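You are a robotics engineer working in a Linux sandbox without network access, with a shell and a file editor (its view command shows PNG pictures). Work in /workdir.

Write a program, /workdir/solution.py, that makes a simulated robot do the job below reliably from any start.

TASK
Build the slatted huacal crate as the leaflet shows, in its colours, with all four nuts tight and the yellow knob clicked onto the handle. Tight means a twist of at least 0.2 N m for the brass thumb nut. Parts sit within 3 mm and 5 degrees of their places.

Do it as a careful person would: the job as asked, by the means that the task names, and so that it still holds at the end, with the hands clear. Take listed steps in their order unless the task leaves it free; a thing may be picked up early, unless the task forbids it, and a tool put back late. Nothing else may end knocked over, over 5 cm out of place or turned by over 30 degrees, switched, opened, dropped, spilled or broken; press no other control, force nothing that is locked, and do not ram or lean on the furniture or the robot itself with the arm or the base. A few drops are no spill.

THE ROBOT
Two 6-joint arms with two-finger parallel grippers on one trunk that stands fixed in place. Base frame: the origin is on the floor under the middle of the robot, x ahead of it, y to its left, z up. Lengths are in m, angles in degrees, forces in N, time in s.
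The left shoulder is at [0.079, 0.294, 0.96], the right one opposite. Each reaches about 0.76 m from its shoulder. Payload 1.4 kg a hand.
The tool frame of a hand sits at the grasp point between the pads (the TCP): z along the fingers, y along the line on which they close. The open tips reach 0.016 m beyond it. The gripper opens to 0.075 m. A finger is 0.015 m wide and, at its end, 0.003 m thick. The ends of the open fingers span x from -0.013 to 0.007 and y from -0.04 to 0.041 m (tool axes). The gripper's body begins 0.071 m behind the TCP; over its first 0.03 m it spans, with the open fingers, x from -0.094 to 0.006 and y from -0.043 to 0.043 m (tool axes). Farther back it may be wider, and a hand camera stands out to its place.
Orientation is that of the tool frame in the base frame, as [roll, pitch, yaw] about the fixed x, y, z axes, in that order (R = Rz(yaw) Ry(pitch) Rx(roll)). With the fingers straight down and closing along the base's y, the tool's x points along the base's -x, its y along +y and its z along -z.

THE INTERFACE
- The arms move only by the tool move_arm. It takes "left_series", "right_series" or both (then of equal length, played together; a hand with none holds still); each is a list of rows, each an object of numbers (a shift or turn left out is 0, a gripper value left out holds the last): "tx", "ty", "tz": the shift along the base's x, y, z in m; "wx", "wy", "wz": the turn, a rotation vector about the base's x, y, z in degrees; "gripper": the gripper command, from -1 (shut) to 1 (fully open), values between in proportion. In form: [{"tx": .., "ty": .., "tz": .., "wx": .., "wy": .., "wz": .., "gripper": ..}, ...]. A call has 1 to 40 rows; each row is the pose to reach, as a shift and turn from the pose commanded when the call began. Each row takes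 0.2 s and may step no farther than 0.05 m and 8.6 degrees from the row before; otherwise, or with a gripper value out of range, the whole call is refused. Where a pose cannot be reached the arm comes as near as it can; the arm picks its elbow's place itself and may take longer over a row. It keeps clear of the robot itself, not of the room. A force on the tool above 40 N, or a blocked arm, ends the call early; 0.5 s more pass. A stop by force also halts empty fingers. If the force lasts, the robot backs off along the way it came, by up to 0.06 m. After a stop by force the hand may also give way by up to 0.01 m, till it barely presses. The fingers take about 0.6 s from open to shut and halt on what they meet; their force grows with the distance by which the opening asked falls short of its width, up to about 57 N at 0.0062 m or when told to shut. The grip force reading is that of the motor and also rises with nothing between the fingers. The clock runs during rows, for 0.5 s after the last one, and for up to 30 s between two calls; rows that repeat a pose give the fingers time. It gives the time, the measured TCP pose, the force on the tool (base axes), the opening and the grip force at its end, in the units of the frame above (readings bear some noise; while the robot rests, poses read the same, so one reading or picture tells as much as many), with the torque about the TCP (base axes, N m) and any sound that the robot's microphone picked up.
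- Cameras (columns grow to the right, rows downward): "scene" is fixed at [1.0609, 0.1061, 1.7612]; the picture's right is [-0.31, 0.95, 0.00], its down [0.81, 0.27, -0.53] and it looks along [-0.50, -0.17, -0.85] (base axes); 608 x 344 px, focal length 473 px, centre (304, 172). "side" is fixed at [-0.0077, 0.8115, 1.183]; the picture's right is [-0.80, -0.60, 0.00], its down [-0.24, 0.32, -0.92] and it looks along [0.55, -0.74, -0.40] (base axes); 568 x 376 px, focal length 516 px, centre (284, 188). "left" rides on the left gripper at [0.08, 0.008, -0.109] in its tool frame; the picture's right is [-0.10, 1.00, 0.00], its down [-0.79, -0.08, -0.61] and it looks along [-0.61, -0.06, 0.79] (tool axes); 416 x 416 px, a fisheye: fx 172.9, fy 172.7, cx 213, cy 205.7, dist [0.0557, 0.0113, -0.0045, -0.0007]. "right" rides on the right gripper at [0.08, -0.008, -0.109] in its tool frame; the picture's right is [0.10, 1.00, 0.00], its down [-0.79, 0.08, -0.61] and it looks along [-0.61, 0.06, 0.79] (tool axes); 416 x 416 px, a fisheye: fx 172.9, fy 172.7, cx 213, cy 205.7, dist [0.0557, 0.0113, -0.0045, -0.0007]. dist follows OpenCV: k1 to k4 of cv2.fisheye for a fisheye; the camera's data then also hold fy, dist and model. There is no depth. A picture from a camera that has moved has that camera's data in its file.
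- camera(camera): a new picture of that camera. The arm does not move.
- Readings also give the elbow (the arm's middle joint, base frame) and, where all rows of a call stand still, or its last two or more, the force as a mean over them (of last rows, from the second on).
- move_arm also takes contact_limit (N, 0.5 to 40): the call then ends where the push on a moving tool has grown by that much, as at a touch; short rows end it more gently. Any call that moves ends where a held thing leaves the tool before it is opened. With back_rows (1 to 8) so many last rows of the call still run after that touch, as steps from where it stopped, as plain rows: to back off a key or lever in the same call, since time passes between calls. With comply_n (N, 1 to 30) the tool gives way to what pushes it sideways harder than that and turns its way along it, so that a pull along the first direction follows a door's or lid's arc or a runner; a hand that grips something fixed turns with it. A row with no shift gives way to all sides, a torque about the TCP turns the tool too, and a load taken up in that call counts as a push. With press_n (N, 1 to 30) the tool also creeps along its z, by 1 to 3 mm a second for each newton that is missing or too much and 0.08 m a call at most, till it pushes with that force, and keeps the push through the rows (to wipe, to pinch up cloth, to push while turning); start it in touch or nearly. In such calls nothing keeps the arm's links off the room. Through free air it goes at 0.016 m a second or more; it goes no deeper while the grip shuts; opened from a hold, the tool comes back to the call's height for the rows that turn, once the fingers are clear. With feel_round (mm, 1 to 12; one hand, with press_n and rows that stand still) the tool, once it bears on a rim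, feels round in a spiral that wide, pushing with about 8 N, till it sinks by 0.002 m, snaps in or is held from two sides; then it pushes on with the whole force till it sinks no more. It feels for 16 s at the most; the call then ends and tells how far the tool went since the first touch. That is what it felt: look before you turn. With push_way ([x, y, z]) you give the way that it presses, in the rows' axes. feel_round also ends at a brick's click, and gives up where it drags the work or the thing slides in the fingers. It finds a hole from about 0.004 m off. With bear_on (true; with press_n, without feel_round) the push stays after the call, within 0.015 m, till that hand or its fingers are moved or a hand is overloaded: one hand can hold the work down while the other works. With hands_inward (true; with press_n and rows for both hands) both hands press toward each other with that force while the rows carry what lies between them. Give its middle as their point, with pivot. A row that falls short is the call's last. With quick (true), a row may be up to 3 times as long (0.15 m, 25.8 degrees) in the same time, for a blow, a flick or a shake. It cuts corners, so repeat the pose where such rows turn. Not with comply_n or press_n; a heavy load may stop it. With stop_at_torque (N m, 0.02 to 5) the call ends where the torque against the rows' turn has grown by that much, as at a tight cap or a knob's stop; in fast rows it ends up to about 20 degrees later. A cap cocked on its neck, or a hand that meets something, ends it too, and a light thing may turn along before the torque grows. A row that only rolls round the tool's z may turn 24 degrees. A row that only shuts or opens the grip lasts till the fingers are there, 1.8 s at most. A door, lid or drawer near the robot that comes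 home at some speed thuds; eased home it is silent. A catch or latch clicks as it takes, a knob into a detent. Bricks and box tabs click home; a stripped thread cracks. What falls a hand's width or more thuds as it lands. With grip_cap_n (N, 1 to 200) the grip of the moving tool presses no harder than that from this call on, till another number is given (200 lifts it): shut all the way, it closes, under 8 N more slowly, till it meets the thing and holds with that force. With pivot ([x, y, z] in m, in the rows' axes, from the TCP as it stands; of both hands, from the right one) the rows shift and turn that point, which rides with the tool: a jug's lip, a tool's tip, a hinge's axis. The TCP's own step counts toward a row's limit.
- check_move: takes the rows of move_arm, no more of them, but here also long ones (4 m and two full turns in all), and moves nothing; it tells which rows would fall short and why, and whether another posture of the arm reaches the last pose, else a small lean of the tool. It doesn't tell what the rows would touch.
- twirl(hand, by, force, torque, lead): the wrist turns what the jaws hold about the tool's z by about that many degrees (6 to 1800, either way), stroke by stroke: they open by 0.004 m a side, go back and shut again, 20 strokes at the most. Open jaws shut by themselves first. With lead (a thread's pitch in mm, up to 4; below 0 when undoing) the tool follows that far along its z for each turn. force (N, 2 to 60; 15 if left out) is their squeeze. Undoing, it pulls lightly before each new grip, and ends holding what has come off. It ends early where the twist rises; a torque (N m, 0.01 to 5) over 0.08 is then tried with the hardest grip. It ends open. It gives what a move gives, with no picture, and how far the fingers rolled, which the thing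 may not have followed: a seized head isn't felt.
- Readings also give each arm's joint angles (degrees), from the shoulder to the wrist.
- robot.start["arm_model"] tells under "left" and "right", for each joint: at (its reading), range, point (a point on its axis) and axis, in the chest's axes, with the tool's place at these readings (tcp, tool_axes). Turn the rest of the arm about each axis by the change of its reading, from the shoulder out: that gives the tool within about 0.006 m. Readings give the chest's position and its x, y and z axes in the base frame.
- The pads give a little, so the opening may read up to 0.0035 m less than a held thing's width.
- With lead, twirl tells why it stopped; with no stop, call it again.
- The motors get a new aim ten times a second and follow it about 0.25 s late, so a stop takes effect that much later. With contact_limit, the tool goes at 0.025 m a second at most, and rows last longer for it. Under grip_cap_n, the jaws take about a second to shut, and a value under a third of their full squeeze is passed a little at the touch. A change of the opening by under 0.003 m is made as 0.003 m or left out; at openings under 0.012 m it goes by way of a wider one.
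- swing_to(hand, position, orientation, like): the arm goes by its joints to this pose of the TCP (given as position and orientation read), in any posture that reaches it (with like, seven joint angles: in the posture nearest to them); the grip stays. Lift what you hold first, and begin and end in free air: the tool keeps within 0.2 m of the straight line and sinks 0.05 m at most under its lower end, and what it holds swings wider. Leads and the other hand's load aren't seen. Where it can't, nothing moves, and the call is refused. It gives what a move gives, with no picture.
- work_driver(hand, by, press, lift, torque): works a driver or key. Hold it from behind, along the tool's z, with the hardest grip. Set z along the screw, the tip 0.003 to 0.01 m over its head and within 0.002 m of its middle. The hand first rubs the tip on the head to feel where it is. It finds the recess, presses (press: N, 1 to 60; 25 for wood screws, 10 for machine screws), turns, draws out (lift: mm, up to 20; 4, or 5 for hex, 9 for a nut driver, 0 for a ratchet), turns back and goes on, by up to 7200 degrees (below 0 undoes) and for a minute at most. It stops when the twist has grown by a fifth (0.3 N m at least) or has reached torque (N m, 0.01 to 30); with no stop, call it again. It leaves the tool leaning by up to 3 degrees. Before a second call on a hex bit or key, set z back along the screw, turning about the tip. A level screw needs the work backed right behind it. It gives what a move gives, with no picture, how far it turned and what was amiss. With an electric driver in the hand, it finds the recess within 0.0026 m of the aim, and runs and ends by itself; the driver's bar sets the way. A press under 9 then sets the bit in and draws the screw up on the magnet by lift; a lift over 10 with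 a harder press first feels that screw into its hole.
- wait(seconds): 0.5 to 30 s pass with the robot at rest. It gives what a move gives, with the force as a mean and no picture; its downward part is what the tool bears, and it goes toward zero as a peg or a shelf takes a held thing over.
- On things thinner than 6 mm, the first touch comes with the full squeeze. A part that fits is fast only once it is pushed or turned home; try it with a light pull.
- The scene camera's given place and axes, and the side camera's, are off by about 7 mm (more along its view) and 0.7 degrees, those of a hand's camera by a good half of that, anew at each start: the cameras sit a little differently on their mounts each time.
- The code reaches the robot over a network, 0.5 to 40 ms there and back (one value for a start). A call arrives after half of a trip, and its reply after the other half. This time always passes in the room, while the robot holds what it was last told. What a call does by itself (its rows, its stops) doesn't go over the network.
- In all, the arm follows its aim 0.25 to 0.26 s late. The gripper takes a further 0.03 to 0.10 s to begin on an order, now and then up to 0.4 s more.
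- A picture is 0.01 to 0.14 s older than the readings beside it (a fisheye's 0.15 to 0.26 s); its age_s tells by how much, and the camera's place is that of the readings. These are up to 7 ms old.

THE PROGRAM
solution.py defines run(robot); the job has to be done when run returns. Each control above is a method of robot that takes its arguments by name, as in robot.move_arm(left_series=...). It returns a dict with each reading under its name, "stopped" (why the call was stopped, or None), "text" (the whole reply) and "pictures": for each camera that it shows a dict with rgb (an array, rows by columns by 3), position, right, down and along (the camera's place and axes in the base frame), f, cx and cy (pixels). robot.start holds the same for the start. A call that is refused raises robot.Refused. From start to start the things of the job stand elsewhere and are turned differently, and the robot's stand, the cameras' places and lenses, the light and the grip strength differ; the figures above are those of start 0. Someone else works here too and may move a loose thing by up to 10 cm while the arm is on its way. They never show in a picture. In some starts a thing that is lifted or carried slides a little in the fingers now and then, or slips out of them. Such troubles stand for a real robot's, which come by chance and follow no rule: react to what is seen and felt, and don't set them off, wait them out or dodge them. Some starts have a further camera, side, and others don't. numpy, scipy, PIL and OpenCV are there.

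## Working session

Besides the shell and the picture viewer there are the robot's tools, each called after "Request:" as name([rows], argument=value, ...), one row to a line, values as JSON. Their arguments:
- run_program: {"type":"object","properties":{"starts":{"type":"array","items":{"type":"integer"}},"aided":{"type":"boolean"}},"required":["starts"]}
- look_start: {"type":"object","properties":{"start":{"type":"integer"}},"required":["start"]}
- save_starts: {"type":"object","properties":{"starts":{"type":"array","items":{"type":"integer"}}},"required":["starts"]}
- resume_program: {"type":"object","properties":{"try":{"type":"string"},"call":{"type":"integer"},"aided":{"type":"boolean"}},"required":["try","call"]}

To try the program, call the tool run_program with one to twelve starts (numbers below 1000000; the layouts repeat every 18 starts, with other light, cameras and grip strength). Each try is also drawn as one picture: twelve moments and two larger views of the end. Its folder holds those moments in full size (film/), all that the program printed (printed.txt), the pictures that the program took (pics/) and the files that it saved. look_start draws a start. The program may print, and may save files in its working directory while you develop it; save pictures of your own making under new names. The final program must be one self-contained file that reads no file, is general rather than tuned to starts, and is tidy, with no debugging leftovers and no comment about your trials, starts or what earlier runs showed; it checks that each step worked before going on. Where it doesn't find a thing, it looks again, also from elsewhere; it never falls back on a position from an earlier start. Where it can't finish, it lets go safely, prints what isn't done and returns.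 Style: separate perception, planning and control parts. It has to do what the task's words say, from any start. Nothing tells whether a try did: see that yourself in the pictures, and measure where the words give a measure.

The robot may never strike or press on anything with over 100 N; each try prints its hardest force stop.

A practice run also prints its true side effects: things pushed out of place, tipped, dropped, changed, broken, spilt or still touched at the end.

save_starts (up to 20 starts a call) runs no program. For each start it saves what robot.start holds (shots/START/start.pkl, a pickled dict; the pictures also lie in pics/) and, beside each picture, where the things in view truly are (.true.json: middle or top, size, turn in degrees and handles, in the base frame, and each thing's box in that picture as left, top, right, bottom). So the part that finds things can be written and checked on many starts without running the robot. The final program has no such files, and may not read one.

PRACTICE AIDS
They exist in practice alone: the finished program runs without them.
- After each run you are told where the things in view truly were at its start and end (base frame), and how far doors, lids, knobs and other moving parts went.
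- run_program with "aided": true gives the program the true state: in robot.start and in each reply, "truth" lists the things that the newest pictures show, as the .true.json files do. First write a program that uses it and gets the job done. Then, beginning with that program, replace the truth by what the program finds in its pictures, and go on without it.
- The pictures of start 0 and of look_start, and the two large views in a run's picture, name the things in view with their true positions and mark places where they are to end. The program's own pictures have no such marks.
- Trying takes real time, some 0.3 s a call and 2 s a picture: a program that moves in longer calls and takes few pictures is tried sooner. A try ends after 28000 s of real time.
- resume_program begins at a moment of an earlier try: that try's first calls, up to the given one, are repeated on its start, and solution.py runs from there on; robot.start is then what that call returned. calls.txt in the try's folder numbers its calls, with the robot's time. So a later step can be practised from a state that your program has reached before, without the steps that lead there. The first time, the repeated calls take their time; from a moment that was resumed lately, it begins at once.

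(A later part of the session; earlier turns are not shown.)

```bash
cd /workdir && cat src/g_plan.py
```

```text
# --------------------------------------------------------------------------------------
# Planning: room for the hand
# --------------------------------------------------------------------------------------

JOINT_MARGIN = math.radians(5)
CLEARANCES = ((0.002, 0.0), (0.006, 0.004), (0.014, 0.012))
SHOULDER_BAR = ((0.0, -0.46), (0.168, 0.46), 0.87)
HOVER = 0.045


class Setback(Exception):
    """A step didn't go as planned. Looking again and planning anew may mend it."""


def spread(a, b, spacing):
    a, b = np.asarray(a, float), np.asarray(b, float)
    return np.linspace(a, b, 1 + math.ceil(norm(b - a) / spacing))


@functools.lru_cache(None)
def hand_points(opening):
    """Points on the underside of the hand, and which of the clearances each one needs."""
    finger = np.array([(7, 23, -60), (7, 11, -26), (7, 6.3, -14), (7, 2.8, 6), (7, 1, 14), (4.5, 0.5, 16), (-5, 0.5, 16),
                       (-14, 2.8, 6), (-31, 6.3, -14), (-41, 11, -26), (-56, 19, -44), (-94, 23, -56)]) / 1000
    outer = np.vstack([spread(a, b, 0.005) for a, b in zip(finger, finger[1:])])
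    points = fingers(np.vstack([spread(p * (1, 0, 1), p, 0.007) for p in outer]), opening)
    for y in np.linspace(-0.045, 0.045, 10):
        points += [spread((-0.094, y, -0.06), (0.008, y, -0.06), 0.009), spread((0.008, y, -0.06), (0.008, y, -0.087), 0.009)]
    for a in np.linspace(-1.6, 1.6, 9):
        x, y = 0.029 * math.cos(a) - 0.044, 0.029 * math.sin(a)
        points.append(spread((x, y, -0.09), (x, y, -0.2), 0.01))
    for y in (-0.008, 0.008):
        points.append(spread((-0.015, 0, -0.107), (0.075, y, -0.107), 0.007))
        points.append(np.mgrid[-1:2, -1:2, -1:2].reshape(3, -1).T * 0.011 @ rot_y(-0.66).T + (0.086, y, -0.117))
    points = np.vstack(points)
    return points, (points[:, 2] < -0.012).astype(int)


def outline_points(shape):
    """Points along all edges of a shape and under its cylinders."""
    below = [spread(c - half * axis, c + half * axis, 0.006) - r * UP * (1 - abs(axis[2])) for c, axis, r, half, *_ in shape.cylinders]
    return np.vstack([shape.edges[::2, :3], *below])


class Room:
    """Heights of all that stands on the table, widened by each of the clearances."""

    def __init__(self, scene, without=(), more=()):
        heights = height_map([b for b in scene.bodies if b not in without] + list(more))
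        heights[scene.clutter] = np.maximum(heights[scene.clutter], 0.2)
        rows, columns = cells(SHOULDER_BAR[:2])
        heights[slice(*rows), slice(*columns)] = SHOULDER_BAR[2] - TABLE_Z
        self.heights = np.array([cv2.dilate(heights, disc(aside)) + TABLE_Z + above for aside, above in CLEARANCES])

    def clear(self, poses, points, levels):
        p = np.einsum('...ij,nj->...ni', poses[..., :3, :3], points, optimize=True) + poses[..., None, :3, 3]
        return (p[..., 2] >= self.heights[(np.minimum(levels, len(CLEARANCES) - 1), *cells(p))]).all(-1)

    def fits_hand(self, poses, opening, roomier=0):
        points, levels = hand_points(round(opening, 3))
        return self.clear(poses, points, levels + roomier)


def backed(poses, distance):
    """Tool poses drawn back, between straight up and along the fingers."""
    poses = np.array(poses)
    poses[..., :3, 3] += distance * unit(UP - poses[..., :3, 2])
    return poses


def reach_costs(model, poses):
    """Zero for poses well within the arm's range, infinite for those outside it."""
    margin = model.margin(poses)
    return np.where(margin > JOINT_MARGIN, np.maximum(0, 1 - margin / 0.4), np.inf)


def raised(model, T, height):
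    """The nearest pose within reach that is at least this high and turned the same way."""
    outward = rot_z(model.bearing(T[:3, 3]))[:, 0]
    for shift in sorted(np.arange(-0.16, 0.1, 0.02), key=abs):
        candidate = shifted(T, outward * shift + UP * max(0.0, height - T[2, 3]))
        if model.margin(candidate) > JOINT_MARGIN / 2:
            return candidate
    return None


def plan_route(hand, room, goal, opening):
    """The corners of the lowest way to the goal that keeps the hand and its load clear."""
    model, start = hand.model, hand.tool
    if model.margin(goal) < 0:
        raise Setback('a pose is out of reach')
    load = [apply(hold, outline_points(body.shape)) for body, hold in hand.load]

    def blocked(A, B, roomier):
        path = model.swing(A, B, 0.008)
        clear = room.fits_hand(path, opening, roomier)
        for points in load:
            clear &= room.clear(path, points, min(roomier, 1) * 2)
        return np.sum(~clear)

    options = []
    for height in np.arange(0.79, 1.04, 0.02):
        up, down = raised(model, start, height), raised(model, goal, height)
        if up is not None and down is not None and not blocked(up, down, 2):
            options.append((blocked(start, up, 0) + blocked(down, goal, 0), len(options), [up, down, goal]))
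            if options[-1][0] == 0:
                break
    if not options:
        raise Setback('there is no free way')
    return min(options)[2]


# --------------------------------------------------------------------------------------
# Planning: grasps
# --------------------------------------------------------------------------------------

TIP_CORNERS = np.array([(0.007, 0, 0.014), (0.0045, 0, 0.016), (-0.005, 0, 0.016)])
PAD = np.array([0.0, 0.0, 0.010])
LEANS = (0, 10, 18, 25, 32, 39, 45)


class Grasps:
    """Ways to hold one kind of part: tool poses in its frame, its width there, and a cost for each."""

    def __init__(self, rows):
        self.poses, self.widths, self.costs = (np.array(column) for column in zip(*rows))

    @staticmethod
    def at(x, low, heading, lean):
        """The pads meet the part at x, and the fingertips end this high over its underside."""
        T = hand_pose((0, 0, 0), heading, lean)
        return shifted(T, (x, 0, 0) - apply(T, PAD) * (1, 1, 0) + UP * (low - apply(T, TIP_CORNERS)[:, 2].min()))


def bar_grasps(half, extra_cost=0.0):
    offsets = np.r_[-half - 0.003, np.arange(0.062 - half, -half + 0.008, -0.014), np.arange(0.076 - half, 0.02, 0.014)]
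    return [(Grasps.at(end * s, 0.002, 90 - 90 * end, lean), SLAT_W, extra_cost + 8 * abs(s) + abs(lean - 20) / 100)
            for end in (1, -1) for s in offsets for lean in LEANS]


def round_grasps(width, low, leans):
    return [(Grasps.at(0, low, heading, lean), width, abs(lean) / 100) for heading in range(0, 360, 15) for lean in leans]


def kit_grasps():
    grasps = {kind: bar_grasps(POST_X) for kind in ('red', 'white', 'green')}
    grasps['short'] = bar_grasps(POST_Y)
    grasps['blue'] = [(Grasps.at(0, LUG_TOP - 0.026, heading, lean), LUG_W if heading % 180 else LUG_T, abs(lean - 15) / 100)
                      for heading in (0, 90, 180, 270) for lean in LEANS]
    grasps['nut'] = round_grasps(2 * NUT_R, 0.002, LEANS)
    grasps['knob'] = round_grasps(2 * KNOB_R, 0.0035, (-38, -30, -22) + LEANS)
    grasps['rest'] = [(Grasps.at(x * (REST_L - REST_BLOCK) / 2, 0.003, heading, lean), REST_W, abs(lean - 15) / 100)
                      for x in (1, -1) for heading in (0, 180) for lean in LEANS]
    grasps['rod'] = [(Grasps.at((HEAD_L - ROD_L) / 2 - 0.002, ROD_Z - 0.008, 0, lean), 2 * HEAD_R, abs(lean - 39) / 100) for lean in LEANS]
    return {kind: Grasps(rows) for kind, rows in grasps.items()}


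GRASPS = kit_grasps()
PLAY_NARROW, PLAY_WIDE = 0.009, 0.016


def grasp_costs(model, room, poses, widths):
    """What it costs to bring the open fingers to each of these tool poses; infinite where they can't get there."""
    costs = np.maximum(reach_costs(model, poses), reach_costs(model, backed(poses, HOVER)))
    for width in set(widths):
        chosen = np.flatnonzero(np.isfinite(costs) & (widths == width))
        way = np.array([backed(poses[chosen], d) for d in (0, 0.015, 0.03, HOVER)])
        costs[chosen[~room.fits_hand(way, width + PLAY_NARROW).all(0)]] = np.inf
        costs[chosen] += 0.5 * ~room.fits_hand(way[0], width + PLAY_WIDE) + 0.3 * ~room.fits_hand(way[1], width + PLAY_WIDE, 1)
    return costs


def pick_costs(hand, scene, body):
    grasps = GRASPS[body.kind]
    riders = scene.of_kind('rod') if body.kind == 'rest' else []
    costs = grasps.costs + grasp_costs(hand.model, Room(scene, [body] + riders), body.pose @ grasps.poses, grasps.widths)
    return costs


def lowest_release(model, room, seat, grasp, width):
    """How far above its seat a slat held like this has to be let go, and the cost of the way there."""
    top = TABLE_Z + POST_TOP - seat[2, 3]
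    lifts = np.r_[np.arange(0, top, 0.003), top + 0.012, top + 0.025]
    poses = np.array([shifted(seat @ grasp, UP * lift) for lift in lifts])
    cost = reach_costs(model, poses[[0, -1]]).max()
    if not np.isfinite(cost):
        return 0.0, cost
    blocked = np.flatnonzero(~room.fits_hand(poses, width + PLAY_NARROW))
    drop = lifts[blocked[-1]] + 0.003 if len(blocked) else 0.0
    return drop, cost + 40 * drop if drop < min(0.035, top - 0.02) or not len(blocked) else np.inf


NUT_GRIP = Grasps.at(0, 0.004, 0, 18)
NUT_SEATS = [pose(post + UP * (POST_TOP - THREAD)) for post in POSTS]


def plan_stroke(model, crate, seat, grasp):
    """Places of a nut, 4 degrees apart, in the longest clockwise turn that the arm can make with this grasp."""
    middle = model.bearing(apply(crate.pose, seat[:3, 3])) - yaw_of(crate.pose)
    places = np.array([seat @ pose(rotation=rot_z(middle + a)) for a in np.radians(np.arange(120, -121, -4))])
    margins = [model.margin(pose(lift * UP) @ crate.pose @ places @ grasp) for lift in (0, THREAD + 0.012)]
    reached = np.minimum(*margins) > 0.8 * JOINT_MARGIN
    runs = [list(run) for good, run in itertools.groupby(range(len(places)), reached.__getitem__) if good]
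    return places[max(runs, key=len, default=[])]


EYE_HEIGHT, LUG_FACE = DECK_TOP + (len(LAYERS) - 1) * SLAT_H + EYE_Z, POST_X + LUG_T / 2
ROD_SEATS = [turn @ pose((ROD_L / 2 - HEAD_L - LUG_FACE, 0, EYE_HEIGHT - ROD_Z)) for turn in (np.eye(4), HALF_TURN)]
KNOB_SEAT = inv(ROD_SEATS[0]) @ pose((LUG_FACE, 0, EYE_HEIGHT), [(0, 0, 1), (0, -1, 0), (1, 0, 0)])
SPIGOT = ROD_L - HEAD_L - 2 * LUG_FACE
LUG_GRIPS = [place @ turn @ Grasps.at(0, LUG_TOP - 0.02, 90, lean)
             for place in slat_places(len(LAYERS) - 1) for turn in (np.eye(4), HALF_TURN) for lean in (18, 25, 32)]


def sliding_cost(model, seat, kind, hold, length):
    """What it costs to bring a part to its seat along its axis from this far away."""
    back = leads(kind)[1][:, 2]
    return reach_costs(model, np.array([seat @ pose(gap * back) @ inv(hold) for gap in np.linspace(0, length, 5)])).max()


def round_hold(grasp):
    """The pose of a round part in the tool's frame, turned about its own axis to face as the hand does."""
    return inv(grasp) @ pose(rotation=rot_z(math.atan2(-grasp[0, 1], grasp[1, 1])))


def plan_lug_grasp(hand, scene):
    """A tool pose, in the crate's frame, that takes the nearer lug from outside."""
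    poses = scene.crate.pose @ np.array(LUG_GRIPS)
    costs = np.maximum(reach_costs(hand.model, poses), reach_costs(hand.model, backed(poses, HOVER)))
    costs += [10 * hand.model.distance(T[:3, 3]) + T[2, 0] for T in backed(poses, HOVER)]
    if not np.isfinite(costs.min()):
        raise Setback('the crate is out of reach')
    return LUG_GRIPS[costs.argmin()]


# --------------------------------------------------------------------------------------
# Planning: places to put things down
# --------------------------------------------------------------------------------------

def free_spots(scene, body, without, reserved):
    """Poses on the table at which the body would lie clear of everything and outside the reserved area."""
    taken = (height_map([b for b in scene.bodies if b not in without]) > 0) | scene.clutter | reserved
    taken = cv2.dilate(taken.astype(np.uint8), disc(0.02)) | cv2.dilate((~scene.table).astype(np.uint8), disc(0.014))
    footprint = np.vstack([apply(inv(body.pose) @ b.pose, outline_points(b.shape)) for b in without])
    footprint = np.unique(np.round(footprint * (1, 1, 0) / 0.004), axis=0) * 0.004
    x, y = np.mgrid[0.22:0.64:0.02, -0.64:0.65:0.02].reshape(2, -1)
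    centres = np.column_stack([x, y, np.full(len(x), TABLE_Z)])
    centres = centres[taken[cells(centres)] == 0]
    spots = []
    for yaw in np.arange(24) * math.pi / 12:
        R = rot_z(yaw)
        spots += [pose(p, R) for p in centres[~taken[cells(centres[:, None] + footprint @ R.T)].any(1)]]
    return np.array(spots).reshape(-1, 4, 4)


def plan_relay(scene, hands, body, wanted, reserved, ledges=()):
    """A hand, a grasp and a spot, so that afterwards one of the wanted (hand, tool pose, width) can take the body.

    Where there is no such spot, one that is nearer to a hand that is wanted."""
    grasps = GRASPS[body.kind]
    moved = [body] + (scene.of_kind('rod') if body.kind == 'rest' else [])
    room = Room(scene, moved)
    spots = np.concatenate([free_spots(scene, body, moved, reserved), np.reshape(ledges, (-1, 4, 4))])
    if not len(spots):
        return None
    homes = np.array([hand.model.chain.base[:2] + (0.34, 0) for hand in {hand for hand, _, _ in wanted}])
    away = norm(spots[:, None, :2, 3] - homes, axis=2).min(1)
    onward = np.array([reach_costs(hand.model, spots @ T) for hand, T, _ in wanted])
    must_leave = reserved[cells(apply(body.pose, body.shape.edges[:, :3]))].any()
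    progress = must_leave | (away < norm(body.position[:2] - homes, axis=1).min() - 0.04)
    worth = np.minimum(onward.min(0), np.where(progress, 5, np.inf)) + 3 * away + norm(spots[:, :2, 3] - body.position[:2], axis=1)
    options = []
    for hand in hands:
        costs = pick_costs(hand, scene, body)
        for g in np.argsort(costs)[:8]:
            total = costs[g] + worth + reach_costs(hand.model, spots @ grasps.poses[g])
            options += [(total[s], hand, g, s) for s in np.argsort(total)[:150] if np.isfinite(total[s])]
    for _, hand, g, s in sorted(options, key=lambda option: option[0]):
        takers = [(hand, grasps.poses[g], grasps.widths[g])] + ([wanted[onward[:, s].argmin()]] if np.isfinite(onward[:, s].min()) else [])
        if all(np.isfinite(grasp_costs(h.model, room, (spots[s] @ T)[None], np.array([w]))[0]) for h, T, w in takers):
            return hand, g, spots[s]
    return None


# --------------------------------------------------------------------------------------
# Planning: dragging things over the table
# --------------------------------------------------------------------------------------

POST_GRIP_Z = 0.078


def dragged(states, handles, shifts, gyration, steps=8):
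    """States (x, y, yaw) that a thing passes when a point of it is pulled straight and it turns freely about that point."""
    x, y, yaw = np.moveaxis(np.asarray(states, float), -1, 0)
    r = (handles[..., 0] + 1j * handles[..., 1]) * np.exp(1j * yaw)
    point, step = x + 1j * y + r, (shifts[..., 0] + 1j * shifts[..., 1]) / steps
    path = []
    for _ in range(steps):
        turn = (r.conjugate() * step).imag / (gyration ** 2 + np.abs(r) ** 2)
        point, r, yaw = point + step, r * np.exp(1j * turn), yaw + turn
        path.append(np.stack([(point - r).real, (point - r).imag, yaw], -1))
    return np.stack(path, -2)


def state_of(T):
    return np.array([T[0, 3], T[1, 3], yaw_of(T)])


def pose_of(state):
    return pose((state[0], state[1], TABLE_Z), rot_z(state[2]))


def rim(half_length, half_width):
    corners = [(half_length, half_width, 0), (-half_length, half_width, 0), (-half_length, -half_width, 0), (half_length, -half_width, 0)]
    return np.vstack([spread(a, b, 0.018) for a, b in zip(corners, corners[1:] + corners[:1])])


def placed(states, points):
    """Where points of a thing lie in each of its states."""
    z = (points[:, 0] + 1j * points[:, 1]) * np.exp(1j * states[..., 2:]) + states[..., :1] + 1j * states[..., 1:2]
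    return np.stack([z.real, z.imag], -1)


DECK_OUTLINE = rim(POST_X + DECK_RIM, POST_Y + DECK_RIM)


def station_miss(states, station):
    """How far the floor is from its station, in units of what is allowed."""
    return np.maximum(norm(states[..., :2] - station[:2], axis=-1) / 0.012,
                      np.abs(wrap(states[..., 2] - station[2], math.pi)) / 0.09)


def plan_floor_strokes(scene, hands, station):
    """Series of pulls at the posts that bring the floor to its station, best first: (post, shift, states passed) each."""
    in_the_way = cv2.dilate((height_map(scene.loose) > 0).astype(np.float32), disc(0.004))
    in_the_way += 30 * (scene.clutter | ~scene.table)
    bases = np.array([hand.model.chain.base[:2] for hand in hands])
    post, angle, length = (a.ravel() for a in np.meshgrid(range(4), np.arange(24) * math.pi / 12, (0.012, 0.025, 0.04, 0.06, 0.09, 0.12, 0.16)))
    shifts = length[:, None] * np.column_stack([np.cos(angle), np.sin(angle)])
    beam, done = [(0.0, state_of(scene.crate.pose), [])], []
    for _ in range(6):
        options = []
        for spent, state, strokes in beam:
            paths = dragged(state, POSTS[post], shifts, 0.1)
            start = placed(state, POSTS)[post]
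            reach = np.maximum(*(norm(p[:, None] - bases, axis=2) for p in (start, start + shifts))).min(1)
            cost = spent + 1 + 3 * length + 30 * np.maximum(reach - 0.53, 0) + np.where(reach > 0.58, np.inf, 0)
            cost += 0.1 * in_the_way[cells(placed(paths[:, 1::2], DECK_OUTLINE))].sum((1, 2))
            ends = paths[:, -1]
            left = 25 * norm(ends[:, :2] - station[:2], axis=1) + 2.5 * np.abs(wrap(ends[:, 2] - station[2], math.pi))
            options += [(cost[k] + left[k], cost[k], ends[k], strokes + [(post[k], shifts[k], paths[k])]) for k in np.argsort(cost + left)[:40]]
        options.sort(key=lambda option: option[0])
        done += [o for o in options if station_miss(o[2], station) < 0.7]
        distinct = {tuple(np.round(o[2] / (0.015, 0.015, 0.12))): o for o in options[::-1] if station_miss(o[2], station) >= 0.7}
        beam = [o[1:] for o in sorted(distinct.values(), key=lambda option: option[0])[:25]]
    return [o[3] for o in sorted(done, key=lambda option: option[0]) + options if np.isfinite(o[0])]


def plan_post_pull(scene, hands, post, shift, states):
    """A hand and its tool pose at the post, from where it can make this pull."""
    point = apply(scene.crate.pose, POSTS[post] + UP * POST_GRIP_Z)
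    without_post = cv2.circle(np.ones(MAP_SIZE, np.uint8), tuple(int(c) for c in cells(point)[::-1]), 12, 0, -1) == 0
    rooms = [Room(scene), Room(scene, [scene.crate], [Body('floor', pose_of(states[-1]))])]
    rooms[0].heights[:, without_post] = TABLE_Z + DECK_TOP
    rooms[1].heights[:, np.roll(without_post, np.rint(shift / MAP_CELL).astype(int), (0, 1))] = TABLE_Z + DECK_TOP
    options = []
    for hand in hands:
        bearing = math.degrees(hand.model.bearing(point + np.r_[shift, 0] / 2))
        turns = [(turn, lean) for turn in (0, 20, -20, 40, -40, 60, -60) for lean in (15, 25, 35)]
        poses = np.array([hand_pose(point, bearing + turn, lean) for turn, lean in turns])
        costs = np.array([abs(turn) / 200 + abs(lean - 25) / 100 for turn, lean in turns]) + hand.model.distance(point)
        for room, moved in zip(rooms, (poses, poses + pose(np.r_[shift, 0]) - np.eye(4))):
            costs += grasp_costs(hand.model, room, moved, np.full(len(poses), 0.02))
        options.append((costs.min(), hand, poses[costs.argmin()]))
    cost, hand, T = min(options, key=lambda option: option[0])
    return (hand, T) if np.isfinite(cost) else None


def plan_finger_drag(scene, hands, body):
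    """A hand, its tool pose with the shut fingertips in a hole of a far slat, and a pull that brings the slat nearer."""
    room = Room(scene, [body])
    half = body.shape.holes[0][0][0]
    outline = rim(half + SLAT_END, SLAT_W / 2)
    options = []
    for hand, end in itertools.product(hands, (half, -half)):
        point = apply(body.pose, (end, 0, SLAT_H))
        bearing = hand.model.bearing(point)
        for lean, roll, turn in itertools.product((25, 35, 45, 52, 60), (0, 60, -60, 90, -90), (0, 20, -20)):
            R = hand_pose(point, math.degrees(bearing) + turn, lean)[:3, :3] @ rot_z(math.radians(roll))
            corners = TIP_CORNERS @ R.T
            T = pose(point - corners[corners[:, 2].argmin()], R)
            cost = float(reach_costs(hand.model, T)) + lean / 100 + abs(roll) / 200 + abs(turn) / 100
            if np.isfinite(cost) and room.fits_hand(np.array([shifted(T, -0.004 * UP), backed(T, 0.02), backed(T, HOVER)]), 0.0).all():
                options.append((cost + 3 * hand.model.distance(point), hand, end, T))
    if not options:
        return None
    _, hand, end, T = min(options, key=lambda option: option[0])
    angle, length = (a.ravel() for a in np.meshgrid(hand.model.bearing(T[:3, 3]) + np.radians(np.arange(110, 251, 10)), np.arange(0.04, 0.17, 0.02)))
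    shifts = length[:, None] * np.column_stack([np.cos(angle), np.sin(angle)])
    paths = dragged(state_of(body.pose), np.array([end, 0]), shifts, half / 2)
    crowding = (room.heights[2][cells(placed(paths, outline))] > TABLE_Z + 0.02).mean(2)
    grasps = GRASPS[body.kind]
    costs = 3 * length + 3 * crowding.mean(1) + 10 * crowding[:, -1]
    for k, shift in enumerate(shifts):
        way = line(T, shifted(T, np.r_[shift, 0]), 0.01, 1)
        poses = pose_of(paths[k, -1]) @ grasps.poses
        if room.fits_hand(way, 0.0).all() and np.isfinite(reach_costs(hand.model, way).max()):
            costs[k] += min(3 + 10 * hand.model.distance(way[-1, :3, 3]), (grasps.costs + grasp_costs(hand.model, room, poses, grasps.widths)).min())
        else:
            costs[k] = np.inf
    k = costs.argmin()
    return (hand, T, np.r_[shifts[k], 0], paths[k, -1]) if np.isfinite(costs[k]) else None
```

```bash
cd /workdir && cat src/h_control.py
```

```text
# --------------------------------------------------------------------------------------
# Control: one arm
# --------------------------------------------------------------------------------------

FULL_OPENING = 0.075


def ran_through(reading):
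    return not reading['stopped'] and 'as far as the arm can' not in reading['text']


def move_together(hands, aims):
    """Take both hands' commands evenly to new poses in the same time."""
    steps = [difference(hand.aim, aim) for hand, aim in zip(hands, aims)]
    count = min(30, max(len(line(hand.aim, aim, 0.008, 0.03)) for hand, aim in zip(hands, aims)))
    series = {}
    for hand, step in zip(hands, steps):
        series.update(hand.rows([displaced(hand.aim, step * min(1, k / count)) for k in range(1, count + 3)]))
    reading = hands[0].robot.move_arm(**series)
    for hand, aim in zip(hands, aims):
        hand.take_reading(reading, aim if ran_through(reading) else None)
    return reading


class Hand:
    """Moves the true tool along poses, making up for the soft joints, and keeps track of what it holds."""

    def __init__(self, robot, side):
        self.robot, self.side, self.model = robot, side, ArmModel(side)
        self.reading = robot.start
        self.aim = self._read_pose()
        self.lag = np.zeros(6)
        self.mount = camera_mount(View(robot.start['pictures'][side]), self.aim, self.opening)
        self.load = []

    def _read_pose(self):
        turn = Rotation.from_euler('xyz', self.reading[self.side + '_orientation'], degrees=True)
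        return pose(self.reading[self.side + '_position'], turn.as_matrix())

    @property
    def joints(self):
        return self.model.chain.inverse(self._read_pose())

    @property
    def tool(self):
        return self.model.tool(self.joints)

    @property
    def opening(self):
        return self.reading[self.side + '_grip_width']

    @property
    def force(self):
        return np.array(self.reading[self.side + '_force'])

    @property
    def torque(self):
        return np.array(self.reading[self.side + '_torque'])

    def view(self):
        view = View(self.robot.camera(camera=self.side)['pictures'][self.side])
        view.pose = self.tool @ self.mount
        hide_gripper(view, self.tool, self.opening)
        return view

    def take_reading(self, reading, aim=None):
        """Without an aim, the call has ended somewhere on its way and the arm rests there."""
        self.reading = reading
        self.aim = displaced(self._read_pose(), self.lag) if aim is None else aim
        self.carry(self.load)

    def carry(self, load):
        """The bodies that go with the tool, each with its pose in the tool's frame; the gripped one first."""
        self.load = load
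        for body, hold in load:
            body.pose = self.tool @ hold

    @property
    def hold(self):
        return self.load[0][1]

    def correct(self, change=None):
        """Add what a picture says about the tool's pose here, or forget all that on leaving for elsewhere."""
        self.model.drift = np.eye(4) if change is None else change @ self.model.drift
        self.carry(self.load)

    def rows(self, aims, opening=None):
        rows = []
        for aim in aims:
            step = difference(self.aim, aim)
            rows.append(dict(zip(('tx', 'ty', 'tz', 'wx', 'wy', 'wz'), np.r_[step[:3], np.degrees(step[3:])].tolist())))
            if opening is not None:
                rows[-1]['gripper'] = float(np.clip(2 * opening / FULL_OPENING - 1, -1, 1))
        return {self.side + '_series': rows}

    def _send(self, aims, opening=None, **options):
        reading = self.robot.move_arm(**self.rows(aims, opening), **options)
        self.take_reading(reading, aims[-1] if ran_through(reading) else None)
        return not reading['stopped'] and norm(difference(self.aim, aims[-1]) * np.repeat([1, 0.1], 3)) < 0.01

    def _nominal(self, T):
        q = self.model.joints(T)
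        if np.isnan(q).any():
            raise Setback('a pose is out of reach')
        return self.model.chain.forward(q)

    def follow(self, poses, touching=False, **options):
        """One row for each pose. What a free move ends short by is added to the next ones."""
        aims = [self.aim]
        for T in poses:
            aims += list(line(aims[-1], displaced(self._nominal(T), self.lag), 0.048, math.radians(25 if 'quick' in options else 8.4)))
        for first in range(1, len(aims), 20):
            if not self._send(aims[first:first + 20], **options):
                return False
        if not touching:
            self.lag += 0.7 * difference(self._read_pose(), self._nominal(poses[-1]))
        return True

    def must_follow(self, poses, **options):
        if not self.follow(poses, **options):
            raise Setback(f'the {self.side} arm was stopped: {self.reading["stopped"] or "out of reach"}')

    def move(self, T, pace=0.02, **options):
        self.must_follow([*line(self.tool, T, pace, 5 * pace), T], **options)

    def settle(self, T, tolerance=0.001, tries=4):
        for _ in range(tries):
            error = difference(self.tool, T)
            if norm(error[:3]) < tolerance and norm(error[3:]) < 8 * tolerance:
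                return
            self.must_follow([T, T])

    def approach(self, T, tolerance=0.0007):
        """Come to a pose always from the same side: the first joint has play that its reading doesn't show."""
        aside = 0.005 * self.model.sign * rot_z(self.model.bearing(T[:3, 3]))[:, 1]
        for _ in range(2):
            self.must_follow([shifted(T, k * aside) for k in (1, 1, 0.5, 0.2, 0, 0)])
            if norm(difference(self.tool, T)[:2]) < tolerance:
                return

    def grip(self, opening, force=200):
        self._send([self.aim], opening, grip_cap_n=force)
        if opening == 0:
            self._send([self.aim] * 2)
```

```bash
cd /workdir && cat src/i_skills.py
```

```text
# --------------------------------------------------------------------------------------
# Control: handling parts
# --------------------------------------------------------------------------------------

PARK = ((0.26, 0.44, 0.97), 25, 8)
SEARCH = [radius * rot_z(math.radians(angle))[:2, 0] for radius, angles in
          ((0.0, (0,)), (0.0013, (0, 180, 120, 300, 240, 60)), (0.0026, (0, 180, 45, 225, 135, 315))) for angle in angles]


def mirrored(hand, position, heading, lean):
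    """A pose that is given for the left hand, for either hand."""
    sign = hand.model.sign
    return hand_pose(np.array(position) * (1, sign, 1), heading * sign, lean)


def has_moved(before, body):
    step = difference(before, body.pose)
    return norm(step[:3]) > 0.012 or norm(step[3:]) > 0.12


class Worker:
    """Single moves with the hands, each guided and checked by the hand's camera."""

    def __init__(self, hands, scene):
        self.hands, self.scene = hands, scene
        self.away = []

    def room(self, hand):
        return Room(self.scene, [body for body, _ in hand.load])

    def travel(self, hand, goal, opening=None, beside=None):
        """The other hand gets out of the way first, unless the two are to work beside each other."""
        for other in [h for h in self.away if h not in (hand, beside)]:
            self.park(other)
        self.away = [h for h in self.hands if h in (hand, beside)]
        self.go(hand, goal, opening)

    def go(self, hand, goal, opening=None):
        if norm(goal[:3, 3] - hand.tool[:3, 3]) > 0.08:
            hand.correct()
        corners = [hand.tool] + plan_route(hand, self.room(hand), goal, max(hand.opening, opening or 0))
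        poses = []
        for A, B in zip(corners, corners[1:]):
            if np.abs(A - B).max() > 1e-6:
                poses += [*hand.model.swing(A, B, 0.03 if hand.load else 0.04), B]
        hand.must_follow(poses or [goal], opening=opening)

    def park(self, hand):
        self.go(hand, mirrored(hand, *PARK))
        self.away = [h for h in self.away if h is not hand]

    def watch(self, hand, body):
        """Look, and give up the step if the body isn't where it was planned for."""
        before = body.pose.copy()
        view = self.scene.look(hand, body)
        if body not in self.scene.bodies or has_moved(before, body):
            raise Setback(f'the {body.kind} part is not where it was')
        return view

    def close_in(self, hand, body, grasp, opening, hover=HOVER, beside=None):
        """Bring the fingers to a tool pose that is given in the body's frame."""
        self.travel(hand, backed(body.pose @ grasp, hover), opening, beside)
        self.watch(hand, body)
        hand.move(backed(body.pose @ grasp, 0.02))
        hand.settle(backed(body.pose @ grasp, 0.02), 0.002, 1)
        self.watch(hand, body)
        hand.settle(backed(body.pose @ grasp, 0.018), 0.0012, 3)
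        hand.move(backed(body.pose @ grasp, 0.002), 0.007)
        hand.settle(body.pose @ grasp, 0.0012, 2)

    def withdraw(self, hand, distance=HOVER):
        for T in (backed(hand.tool, share * distance) for share in (1, 0.7, 0.4)):
            if hand.model.margin(T) > JOINT_MARGIN / 2:
                return hand.move(T, 0.015)

    def pick(self, hand, body, grasp):
        T, width = GRASPS[body.kind].poses[grasp], GRASPS[body.kind].widths[grasp]
        load = [body] + [b for b in self.scene.of_kind('rod') if body.kind == 'rest' and lies_on(b, body)]
        wide = Room(self.scene, load).fits_hand(np.array([backed(body.pose @ T, d) for d in (0, 0.015, 0.03)]), width + PLAY_WIDE).all()
        log('pick', hand.side, body.kind, body.position.round(3), 'grasp', apply(T, PAD)[0].round(3), np.degrees(np.arccos(-T[2, 2])).round(), wide, 't', hand.reading['time_s'])  # dev
        self.close_in(hand, body, T, width + (PLAY_WIDE if wide else PLAY_NARROW))
        log('    at', (own_step(body.pose @ T, hand.tool)[:3] * 1e3).round(1))  # dev
        hand.grip(0)
        log('    width', hand.opening, width)  # dev
        if not -0.006 < hand.opening - width < 0.003:
            hand.grip(width + PLAY_WIDE)
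            self.withdraw(hand)
            self.scene.look(hand, body)
            raise Setback(f'the grasp on the {body.kind} part failed')
        hold = pose(apply(inv(hand.tool), body.position) * (1, 0, 1), (round_hold(T) if body.kind in ROUND else inv(T))[:3, :3])
        hand.carry([(b, hold @ inv(body.pose) @ b.pose) for b in load])
        hand.move(shifted(hand.tool, 0.016 * UP), 0.006)
        self.withdraw(hand, 0.03)

    def let_go(self, hand, play=PLAY_NARROW):
        hand.carry([])
        hand.grip(hand.opening + play + 0.002)

    def put(self, hand, goal):
        body = hand.load[0][0]
        log('put', hand.side, body.kind, goal[:3, 3].round(3), np.degrees(yaw_of(goal)).round())  # dev
        self.travel(hand, backed(goal @ inv(hand.hold), HOVER))
        self.scene.look(hand)
        T = goal @ inv(hand.hold)
        hand.move(shifted(T, 0.012 * UP), 0.012)
        hand.settle(shifted(T, 0.006 * UP), 0.002, 2)
        hand.move(shifted(T, -0.002 * UP), 0.003, touching=True)
        self.let_go(hand)
        for carried in [body] + [b for b in self.scene.loose if b is not body and lies_on(b, body)]:
            carried.pose = pose(np.r_[carried.position[:2], goal[2, 3]], rot_z(yaw_of(carried.pose)))
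        self.withdraw(hand)
        self.watch(hand, body)

    def pull_floor(self, hand, T, shift, outcome):
        crate = self.scene.crate
        log('pull', hand.side, T[:3, 3].round(3), shift, 'from', state_of(crate.pose), 'to', outcome, 't', hand.reading['time_s'])  # dev
        self.close_in(hand, crate, inv(crate.pose) @ T, 0.032)
        hand.grip(0, 15)
        if hand.opening > 0.002:
            hand.move(shifted(hand.tool, shift), 0.012)
            crate.pose = pose_of(outcome)
        hand.grip(0.032)
        self.withdraw(hand, 0.06)
        self.scene.look(hand, crate)
        log('    now', state_of(crate.pose))  # dev

    def drag(self, hand, body, T, shift, outcome):
        """Pull a slat over the table with the shut fingertips pressed into one of its holes."""
        log('drag', hand.side, body.kind, T[:3, 3].round(3), shift, 'from', state_of(body.pose), 'to', outcome, 't', hand.reading['time_s'])  # dev
        self.close_in(hand, body, inv(body.pose) @ T, 0.0)
        pressed = shifted(hand.tool, -0.012 * UP)
        hand.must_follow([*line(hand.tool, pressed, 0.004, 1), *line(pressed, shifted(pressed, shift), 0.01, 1)], touching=True)
        body.pose = pose_of(outcome)
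        hand.move(shifted(hand.tool, HOVER * UP), 0.015)
        self.scene.look(hand, body)
        log('    now', state_of(body.pose))  # dev

    # ---- slats onto the posts ----

    def offsets(self, body, place):
        """How far the part's leading points are from where they belong: two ways across its way, and back along it."""
        points, axes = leads(body.kind)
        return (apply(inv(self.scene.crate.pose @ place) @ body.pose, points) - points) @ axes

    def tool_for(self, hand, place, gap, aside=(0, 0)):
        """The tool's pose that holds its load this far short of a place on the crate."""
        return self.scene.crate.pose @ place @ pose(leads(hand.load[0][0].kind)[1] @ (*aside, gap)) @ inv(hand.hold)

    def line_up(self, hand, place, lift):
        """Bring the load's holes over their posts at this height."""
        for _ in range(5):
            offsets = self.offsets(hand.load[0][0], place) - lift * UP
            log('    over', (offsets * 1e3).round(1).ravel())  # dev
            if norm(offsets[:, :2], axis=1).max() < 0.0008 and np.abs(offsets[:, 2]).max() < 0.004:
                return
            T = self.tool_for(hand, place, lift + 0.004 * (norm(offsets, axis=1).max() > 0.01))
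            hand.approach(T)
            self.watch(hand, self.scene.crate)

    def pass_rim(self, hand, place, rim, wobbles):
        """Lower the load past the posts' ends or shoulders, wobbling it by each of these sizes till it goes."""
        for wobble in wobbles:
            T = self.tool_for(hand, place, rim)
            way = wobbling(T, wobble) if wobble else line(hand.tool, T, 0.002, 1)
            hand.must_follow([*way, *[shifted(T, -depth * UP) for depth in (0.005, 0.009, 0.013, 0.013)]], touching=True)
            heights = self.offsets(hand.load[0][0], place)[:, 2] - rim
            log('    down', wobble * 1e3, (heights * 1e3).round(1), np.round(hand.reading[hand.side + '_force']))  # dev
            if heights.max() < -0.006:
                return
            hand.move(shifted(hand.tool, (0.006 - heights.min()) * UP), 0.006)
            self.watch(hand, self.scene.crate)
            self.line_up(hand, place, rim + 0.004)
        raise Setback('a slat would not go on the posts')

    def thread(self, hand, place):
        """Set the held slat on two posts and lead it down to its place."""
        crate, body = self.scene.crate, hand.load[0][0]
        top = POST_TOP - place[2, 3]
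        log('thread', hand.side, body.kind, place[:3, 3], 't', hand.reading['time_s'])  # dev
        self.travel(hand, self.tool_for(hand, place, top + 0.022))
        self.watch(hand, crate)
        self.line_up(hand, place, top + 0.004)
        self.pass_rim(hand, place, top, (0, 0, 0.005, 0, 0.005, 0.006))
        self.pass_rim(hand, place, top - THREAD, (0.004, 0.005, 0.004, 0.005, 0.006))
        drop, _ = lowest_release(hand.model, self.room(hand), crate.pose @ place, inv(hand.hold), hand.opening + 0.002)
        hand.move(self.tool_for(hand, place, drop - 0.002), 0.008, touching=True, contact_limit=15)
        log('    led', drop, (self.offsets(body, place) * 1e3).round(1).ravel())  # dev
        self.let_go(hand)
        hand.move(shifted(hand.tool, (top + 0.012 - drop) * UP), 0.02)
        self.scene.loose.remove(body)
        crate.add(body.kind, place)
        self.scene.look(hand, crate)

    # ---- nuts ----

    def peck(self, hand, place, rim, aside, depth=0.008):
        """Push the load lightly against a rim, and tell how far short of it the load seems to stop."""
        body = hand.load[0][0]
        gap, T = self.offsets(body, place)[0, 2], self.tool_for(hand, place, rim + 0.005, aside)
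        back = unit(T[:3, 3] - self.tool_for(hand, place, rim, aside)[:3, 3])
        hand.must_follow([shifted(hand.tool, (rim + 0.006 - gap) * back)], touching=True)
        hand.approach(T)
        hand.move(shifted(T, -(0.005 + depth) * back), 0.002, touching=True)
        log('    peck', (np.array(aside) * 1e3).round(1), ((self.offsets(body, place)[0] - rim * UP) * 1e3).round(1), hand.force)  # dev
        return self.offsets(body, place)[0, 2] - rim

    def find_post(self, hand, place):
        """A first touch beside the bore tells how low the nut hangs; then try here and there till it sinks."""
        crate, body = self.scene.crate, hand.load[0][0]
        for _ in range(3):
            self.watch(hand, crate)
            self.line_up(hand, place, THREAD + 0.006)
            height = self.peck(hand, place, THREAD, (0, 0.005))
            sight = body.position + NUT_H / 2 * UP - (hand.tool @ hand.mount)[:3, 3]
            hand.carry([(body, inv(hand.tool) @ shifted(body.pose, -np.clip(height, -0.005, 0.007) * sight / sight[2]))])
            hand.move(shifted(hand.tool, 0.008 * UP), 0.004)
            hand.approach(self.tool_for(hand, place, THREAD + 0.006))
            self.watch(hand, crate)
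            if any(self.peck(hand, place, THREAD, aside) < -0.0027 for aside in SEARCH):
                return
            hand.move(shifted(hand.tool, 0.012 * UP), 0.004)
        raise Setback('a nut would not go on its post')

    def start_nut(self, hand, seat):
        """Set the held nut on a post and give it a first turn."""
        body = hand.load[0][0]
        places = plan_stroke(hand.model, self.scene.crate, seat, inv(hand.hold))[3:]
        log('nut', hand.side, seat[:3, 3], len(places), 't', hand.reading['time_s'])  # dev
        self.travel(hand, self.tool_for(hand, places[0], THREAD + 0.018))
        self.find_post(hand, places[0])
        hand.must_follow([self.tool_for(hand, place, THREAD - 0.01) for place in places[::2]], touching=True)
        log('    turned', (self.offsets(body, seat)[0] * 1e3).round(1), hand.force, hand.torque)  # dev
        hand.move(shifted(hand.tool, 0.001 * UP), touching=True)
        self.let_go(hand)
        hand.move(shifted(hand.tool, 0.018 * UP), 0.01)
        self.scene.loose.remove(body)
        self.scene.crate.add('nut', shifted(seat, NUT_TRAVEL * UP))

    def stroke(self, hand, seat, places, pace, force, torque):
        """Take the nut anew and turn it through these places; the angle turned, and whether the torque stopped it."""
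        crate = self.scene.crate
        self.watch(hand, crate)
        hand.settle(crate.pose @ places[0] @ NUT_GRIP, 0.0012, 2)
        hand.grip(0, force)
        if abs(hand.opening - 2 * NUT_R) > 0.004:
            self.let_go(hand)
            raise Setback('a nut is not where it should be')
        start, way = hand.tool, [shifted(crate.pose @ place @ NUT_GRIP, -0.001 * UP) for place in places]
        free = hand.follow([T for A, B in zip(way, way[1:]) for T in line(A, B, 1, pace)], touching=True, stop_at_torque=torque)
        turned = (yaw_of(start) - yaw_of(hand.tool) + 0.3) % (2 * math.pi) - 0.3
        log('    stroke', round(math.degrees(turned)), 'w', hand.opening, hand.force, hand.torque, (hand.reading['stopped'] or '')[:60], (state_of(crate.pose) * (1e3, 1e3, 57.3)).round(1), hand.reading['time_s'], [l for l in hand.reading['text'].split('\n') if 'sound' in l])  # dev
        stiff = 'torque' in (hand.reading['stopped'] or '') or hand.torque[2] > torque + 0.03
        self.let_go(hand)
        return turned, stiff

    def turn_back(self, hand, places):
        """With the fingers open round the nut, go back to the first of its places."""
        way = self.scene.crate.pose @ places @ NUT_GRIP
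        now = np.argmin([norm(rotvec(inv(hand.tool) @ T)) for T in way])
        hand.must_follow([*way[now::-5], way[0], way[0]], quick=True)

    def reach_nut(self, hand, place, beside=None):
        crate = self.scene.crate
        self.close_in(hand, crate, place @ NUT_GRIP, 2 * NUT_R + PLAY_NARROW + 0.002, 0.03, beside)

    def run_down(self, hand, seat):
        """Turn a nut down its thread till it bears."""
        crate, lift = self.scene.crate, NUT_TRAVEL
        log('run down', hand.side, seat[:3, 3])  # dev
        self.reach_nut(hand, shifted(plan_stroke(hand.model, crate, seat, NUT_GRIP)[0], lift * UP))
        for _ in range(24):
            places = pose(lift * UP) @ plan_stroke(hand.model, crate, seat, NUT_GRIP)
            self.turn_back(hand, places)
            turned, stiff = self.stroke(hand, seat, places[::2], 0.15, 20, 0.12)
            lift = max(0.0, lift - PITCH * turned / (2 * math.pi))
            if stiff:
                break
        self.withdraw(hand, 0.025)
        log('    lift', lift)  # dev
        crate.take_off(shifted(seat, NUT_TRAVEL * UP))
        crate.add('nut', seat)

    def tighten(self, hand, seat, helper, torque=0.36):
        """Tighten a nut that bears, while the other hand holds the crate."""
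        places = plan_stroke(hand.model, self.scene.crate, seat, NUT_GRIP)
        places = places[len(places) // 2 - 6:][:13]
        log('tighten', hand.side, seat[:3, 3])  # dev
        self.reach_nut(hand, places[0], helper)
        for _ in range(3):
            _, stiff = self.stroke(hand, seat, places, 0.03, 200, torque)
            if stiff:
                break
            self.turn_back(hand, places)
        self.withdraw(hand, 0.03)
        return stiff

    def hold_crate(self, hand):
        """Take the nearer lug and bear down on it a little."""
        self.close_in(hand, self.scene.crate, plan_lug_grasp(hand, self.scene), LUG_W + PLAY_WIDE)
        hand.grip(0)
        log('hold', hand.side, hand.opening)  # dev
        hand.move(shifted(hand.tool, -0.008 * UP), 0.004, touching=True)

    def release_crate(self, hand):
        hand.move(shifted(hand.tool, 0.001 * UP), 0.004, touching=True)
        self.let_go(hand, PLAY_WIDE)
        self.withdraw(hand)

    # ---- the handle ----

    def pass_eye(self, hand, place, rim):
        """Try the load here and there till it goes past a rim; the pictures tell, for the crate may give way instead."""
        body = hand.load[0][0]
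        self.line_up(hand, place, rim + 0.006)
        for aside in SEARCH * 2:
            self.peck(hand, place, rim, 1.3 * aside, 0.012)
            self.watch(hand, self.scene.crate)
            log('      seen', ((self.offsets(body, place)[0] - rim * UP) * 1e3).round(1))  # dev
            if self.offsets(body, place)[0, 2] < rim - 0.005:
                return
        raise Setback(f'the {body.kind} would not go in')

    def insert_rod(self, hand, seat):
        crate, body = self.scene.crate, hand.load[0][0]
        log('rod', hand.side, 't', hand.reading['time_s'])  # dev
        self.travel(hand, self.tool_for(hand, seat, ROD_L - HEAD_L + 0.025))
        self.watch(hand, crate)
        self.pass_eye(hand, seat, ROD_L - HEAD_L)
        for gap in (0.15, 0.09, SPIGOT + LUG_T + 0.012):
            hand.move(self.tool_for(hand, seat, gap), 0.01)
            self.watch(hand, crate)
            log('      at', (self.offsets(body, seat)[0] * 1e3).round(1), hand.force)  # dev
        self.pass_eye(hand, seat, SPIGOT + LUG_T)
        hand.move(self.tool_for(hand, seat, -0.004), 0.004, touching=True)
        self.watch(hand, crate)
        log('      home', (self.offsets(body, seat)[0] * 1e3).round(1), hand.force)  # dev
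        self.let_go(hand)
        self.scene.loose.remove(body)
        crate.add('rod', seat)
        self.withdraw(hand)

    def click_on(self, hand, helper, rod_seat, grasp):
        """Push the held knob on the rod's tip while the other hand pushes against it at the rod's head."""
        crate, body, seat = self.scene.crate, hand.load[0][0], rod_seat @ KNOB_SEAT
        log('knob', hand.side, 't', hand.reading['time_s'])  # dev
        self.close_in(helper, crate, rod_seat @ grasp @ pose((0, 0, -0.001)), 2 * HEAD_R + PLAY_WIDE)
        helper.grip(0)
        log('    head', helper.opening)  # dev
        along = (crate.pose @ rod_seat)[:3, 0]
        helper.move(shifted(helper.tool, 0.005 * along), 0.003, touching=True)
        self.travel(hand, self.tool_for(hand, seat, SPIGOT + 0.02), beside=helper)
        self.watch(hand, crate)
        self.line_up(hand, seat, SPIGOT + 0.006)


def wobbling(T, size):
    """Poses that sink through a pose while they cross over it to and fro and twist a little."""
    return [displaced(T, np.r_[size * math.sin(k * math.pi / 3) * rot_z(0.19 * k)[:, 0] + (0.003 - 0.00022 * k) * UP,
                               0, 0, 4.4 * size * math.sin(0.72 * k)]) for k in range(1, 37)]


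def lies_on(rod, rest):
    if (rod.kind, rest.kind) != ('rod', 'rest'):
        return False
    offset = apply(inv(rest.pose), rod.position)
    return abs(offset[0]) < 0.05 and abs(offset[1]) < 0.008
```

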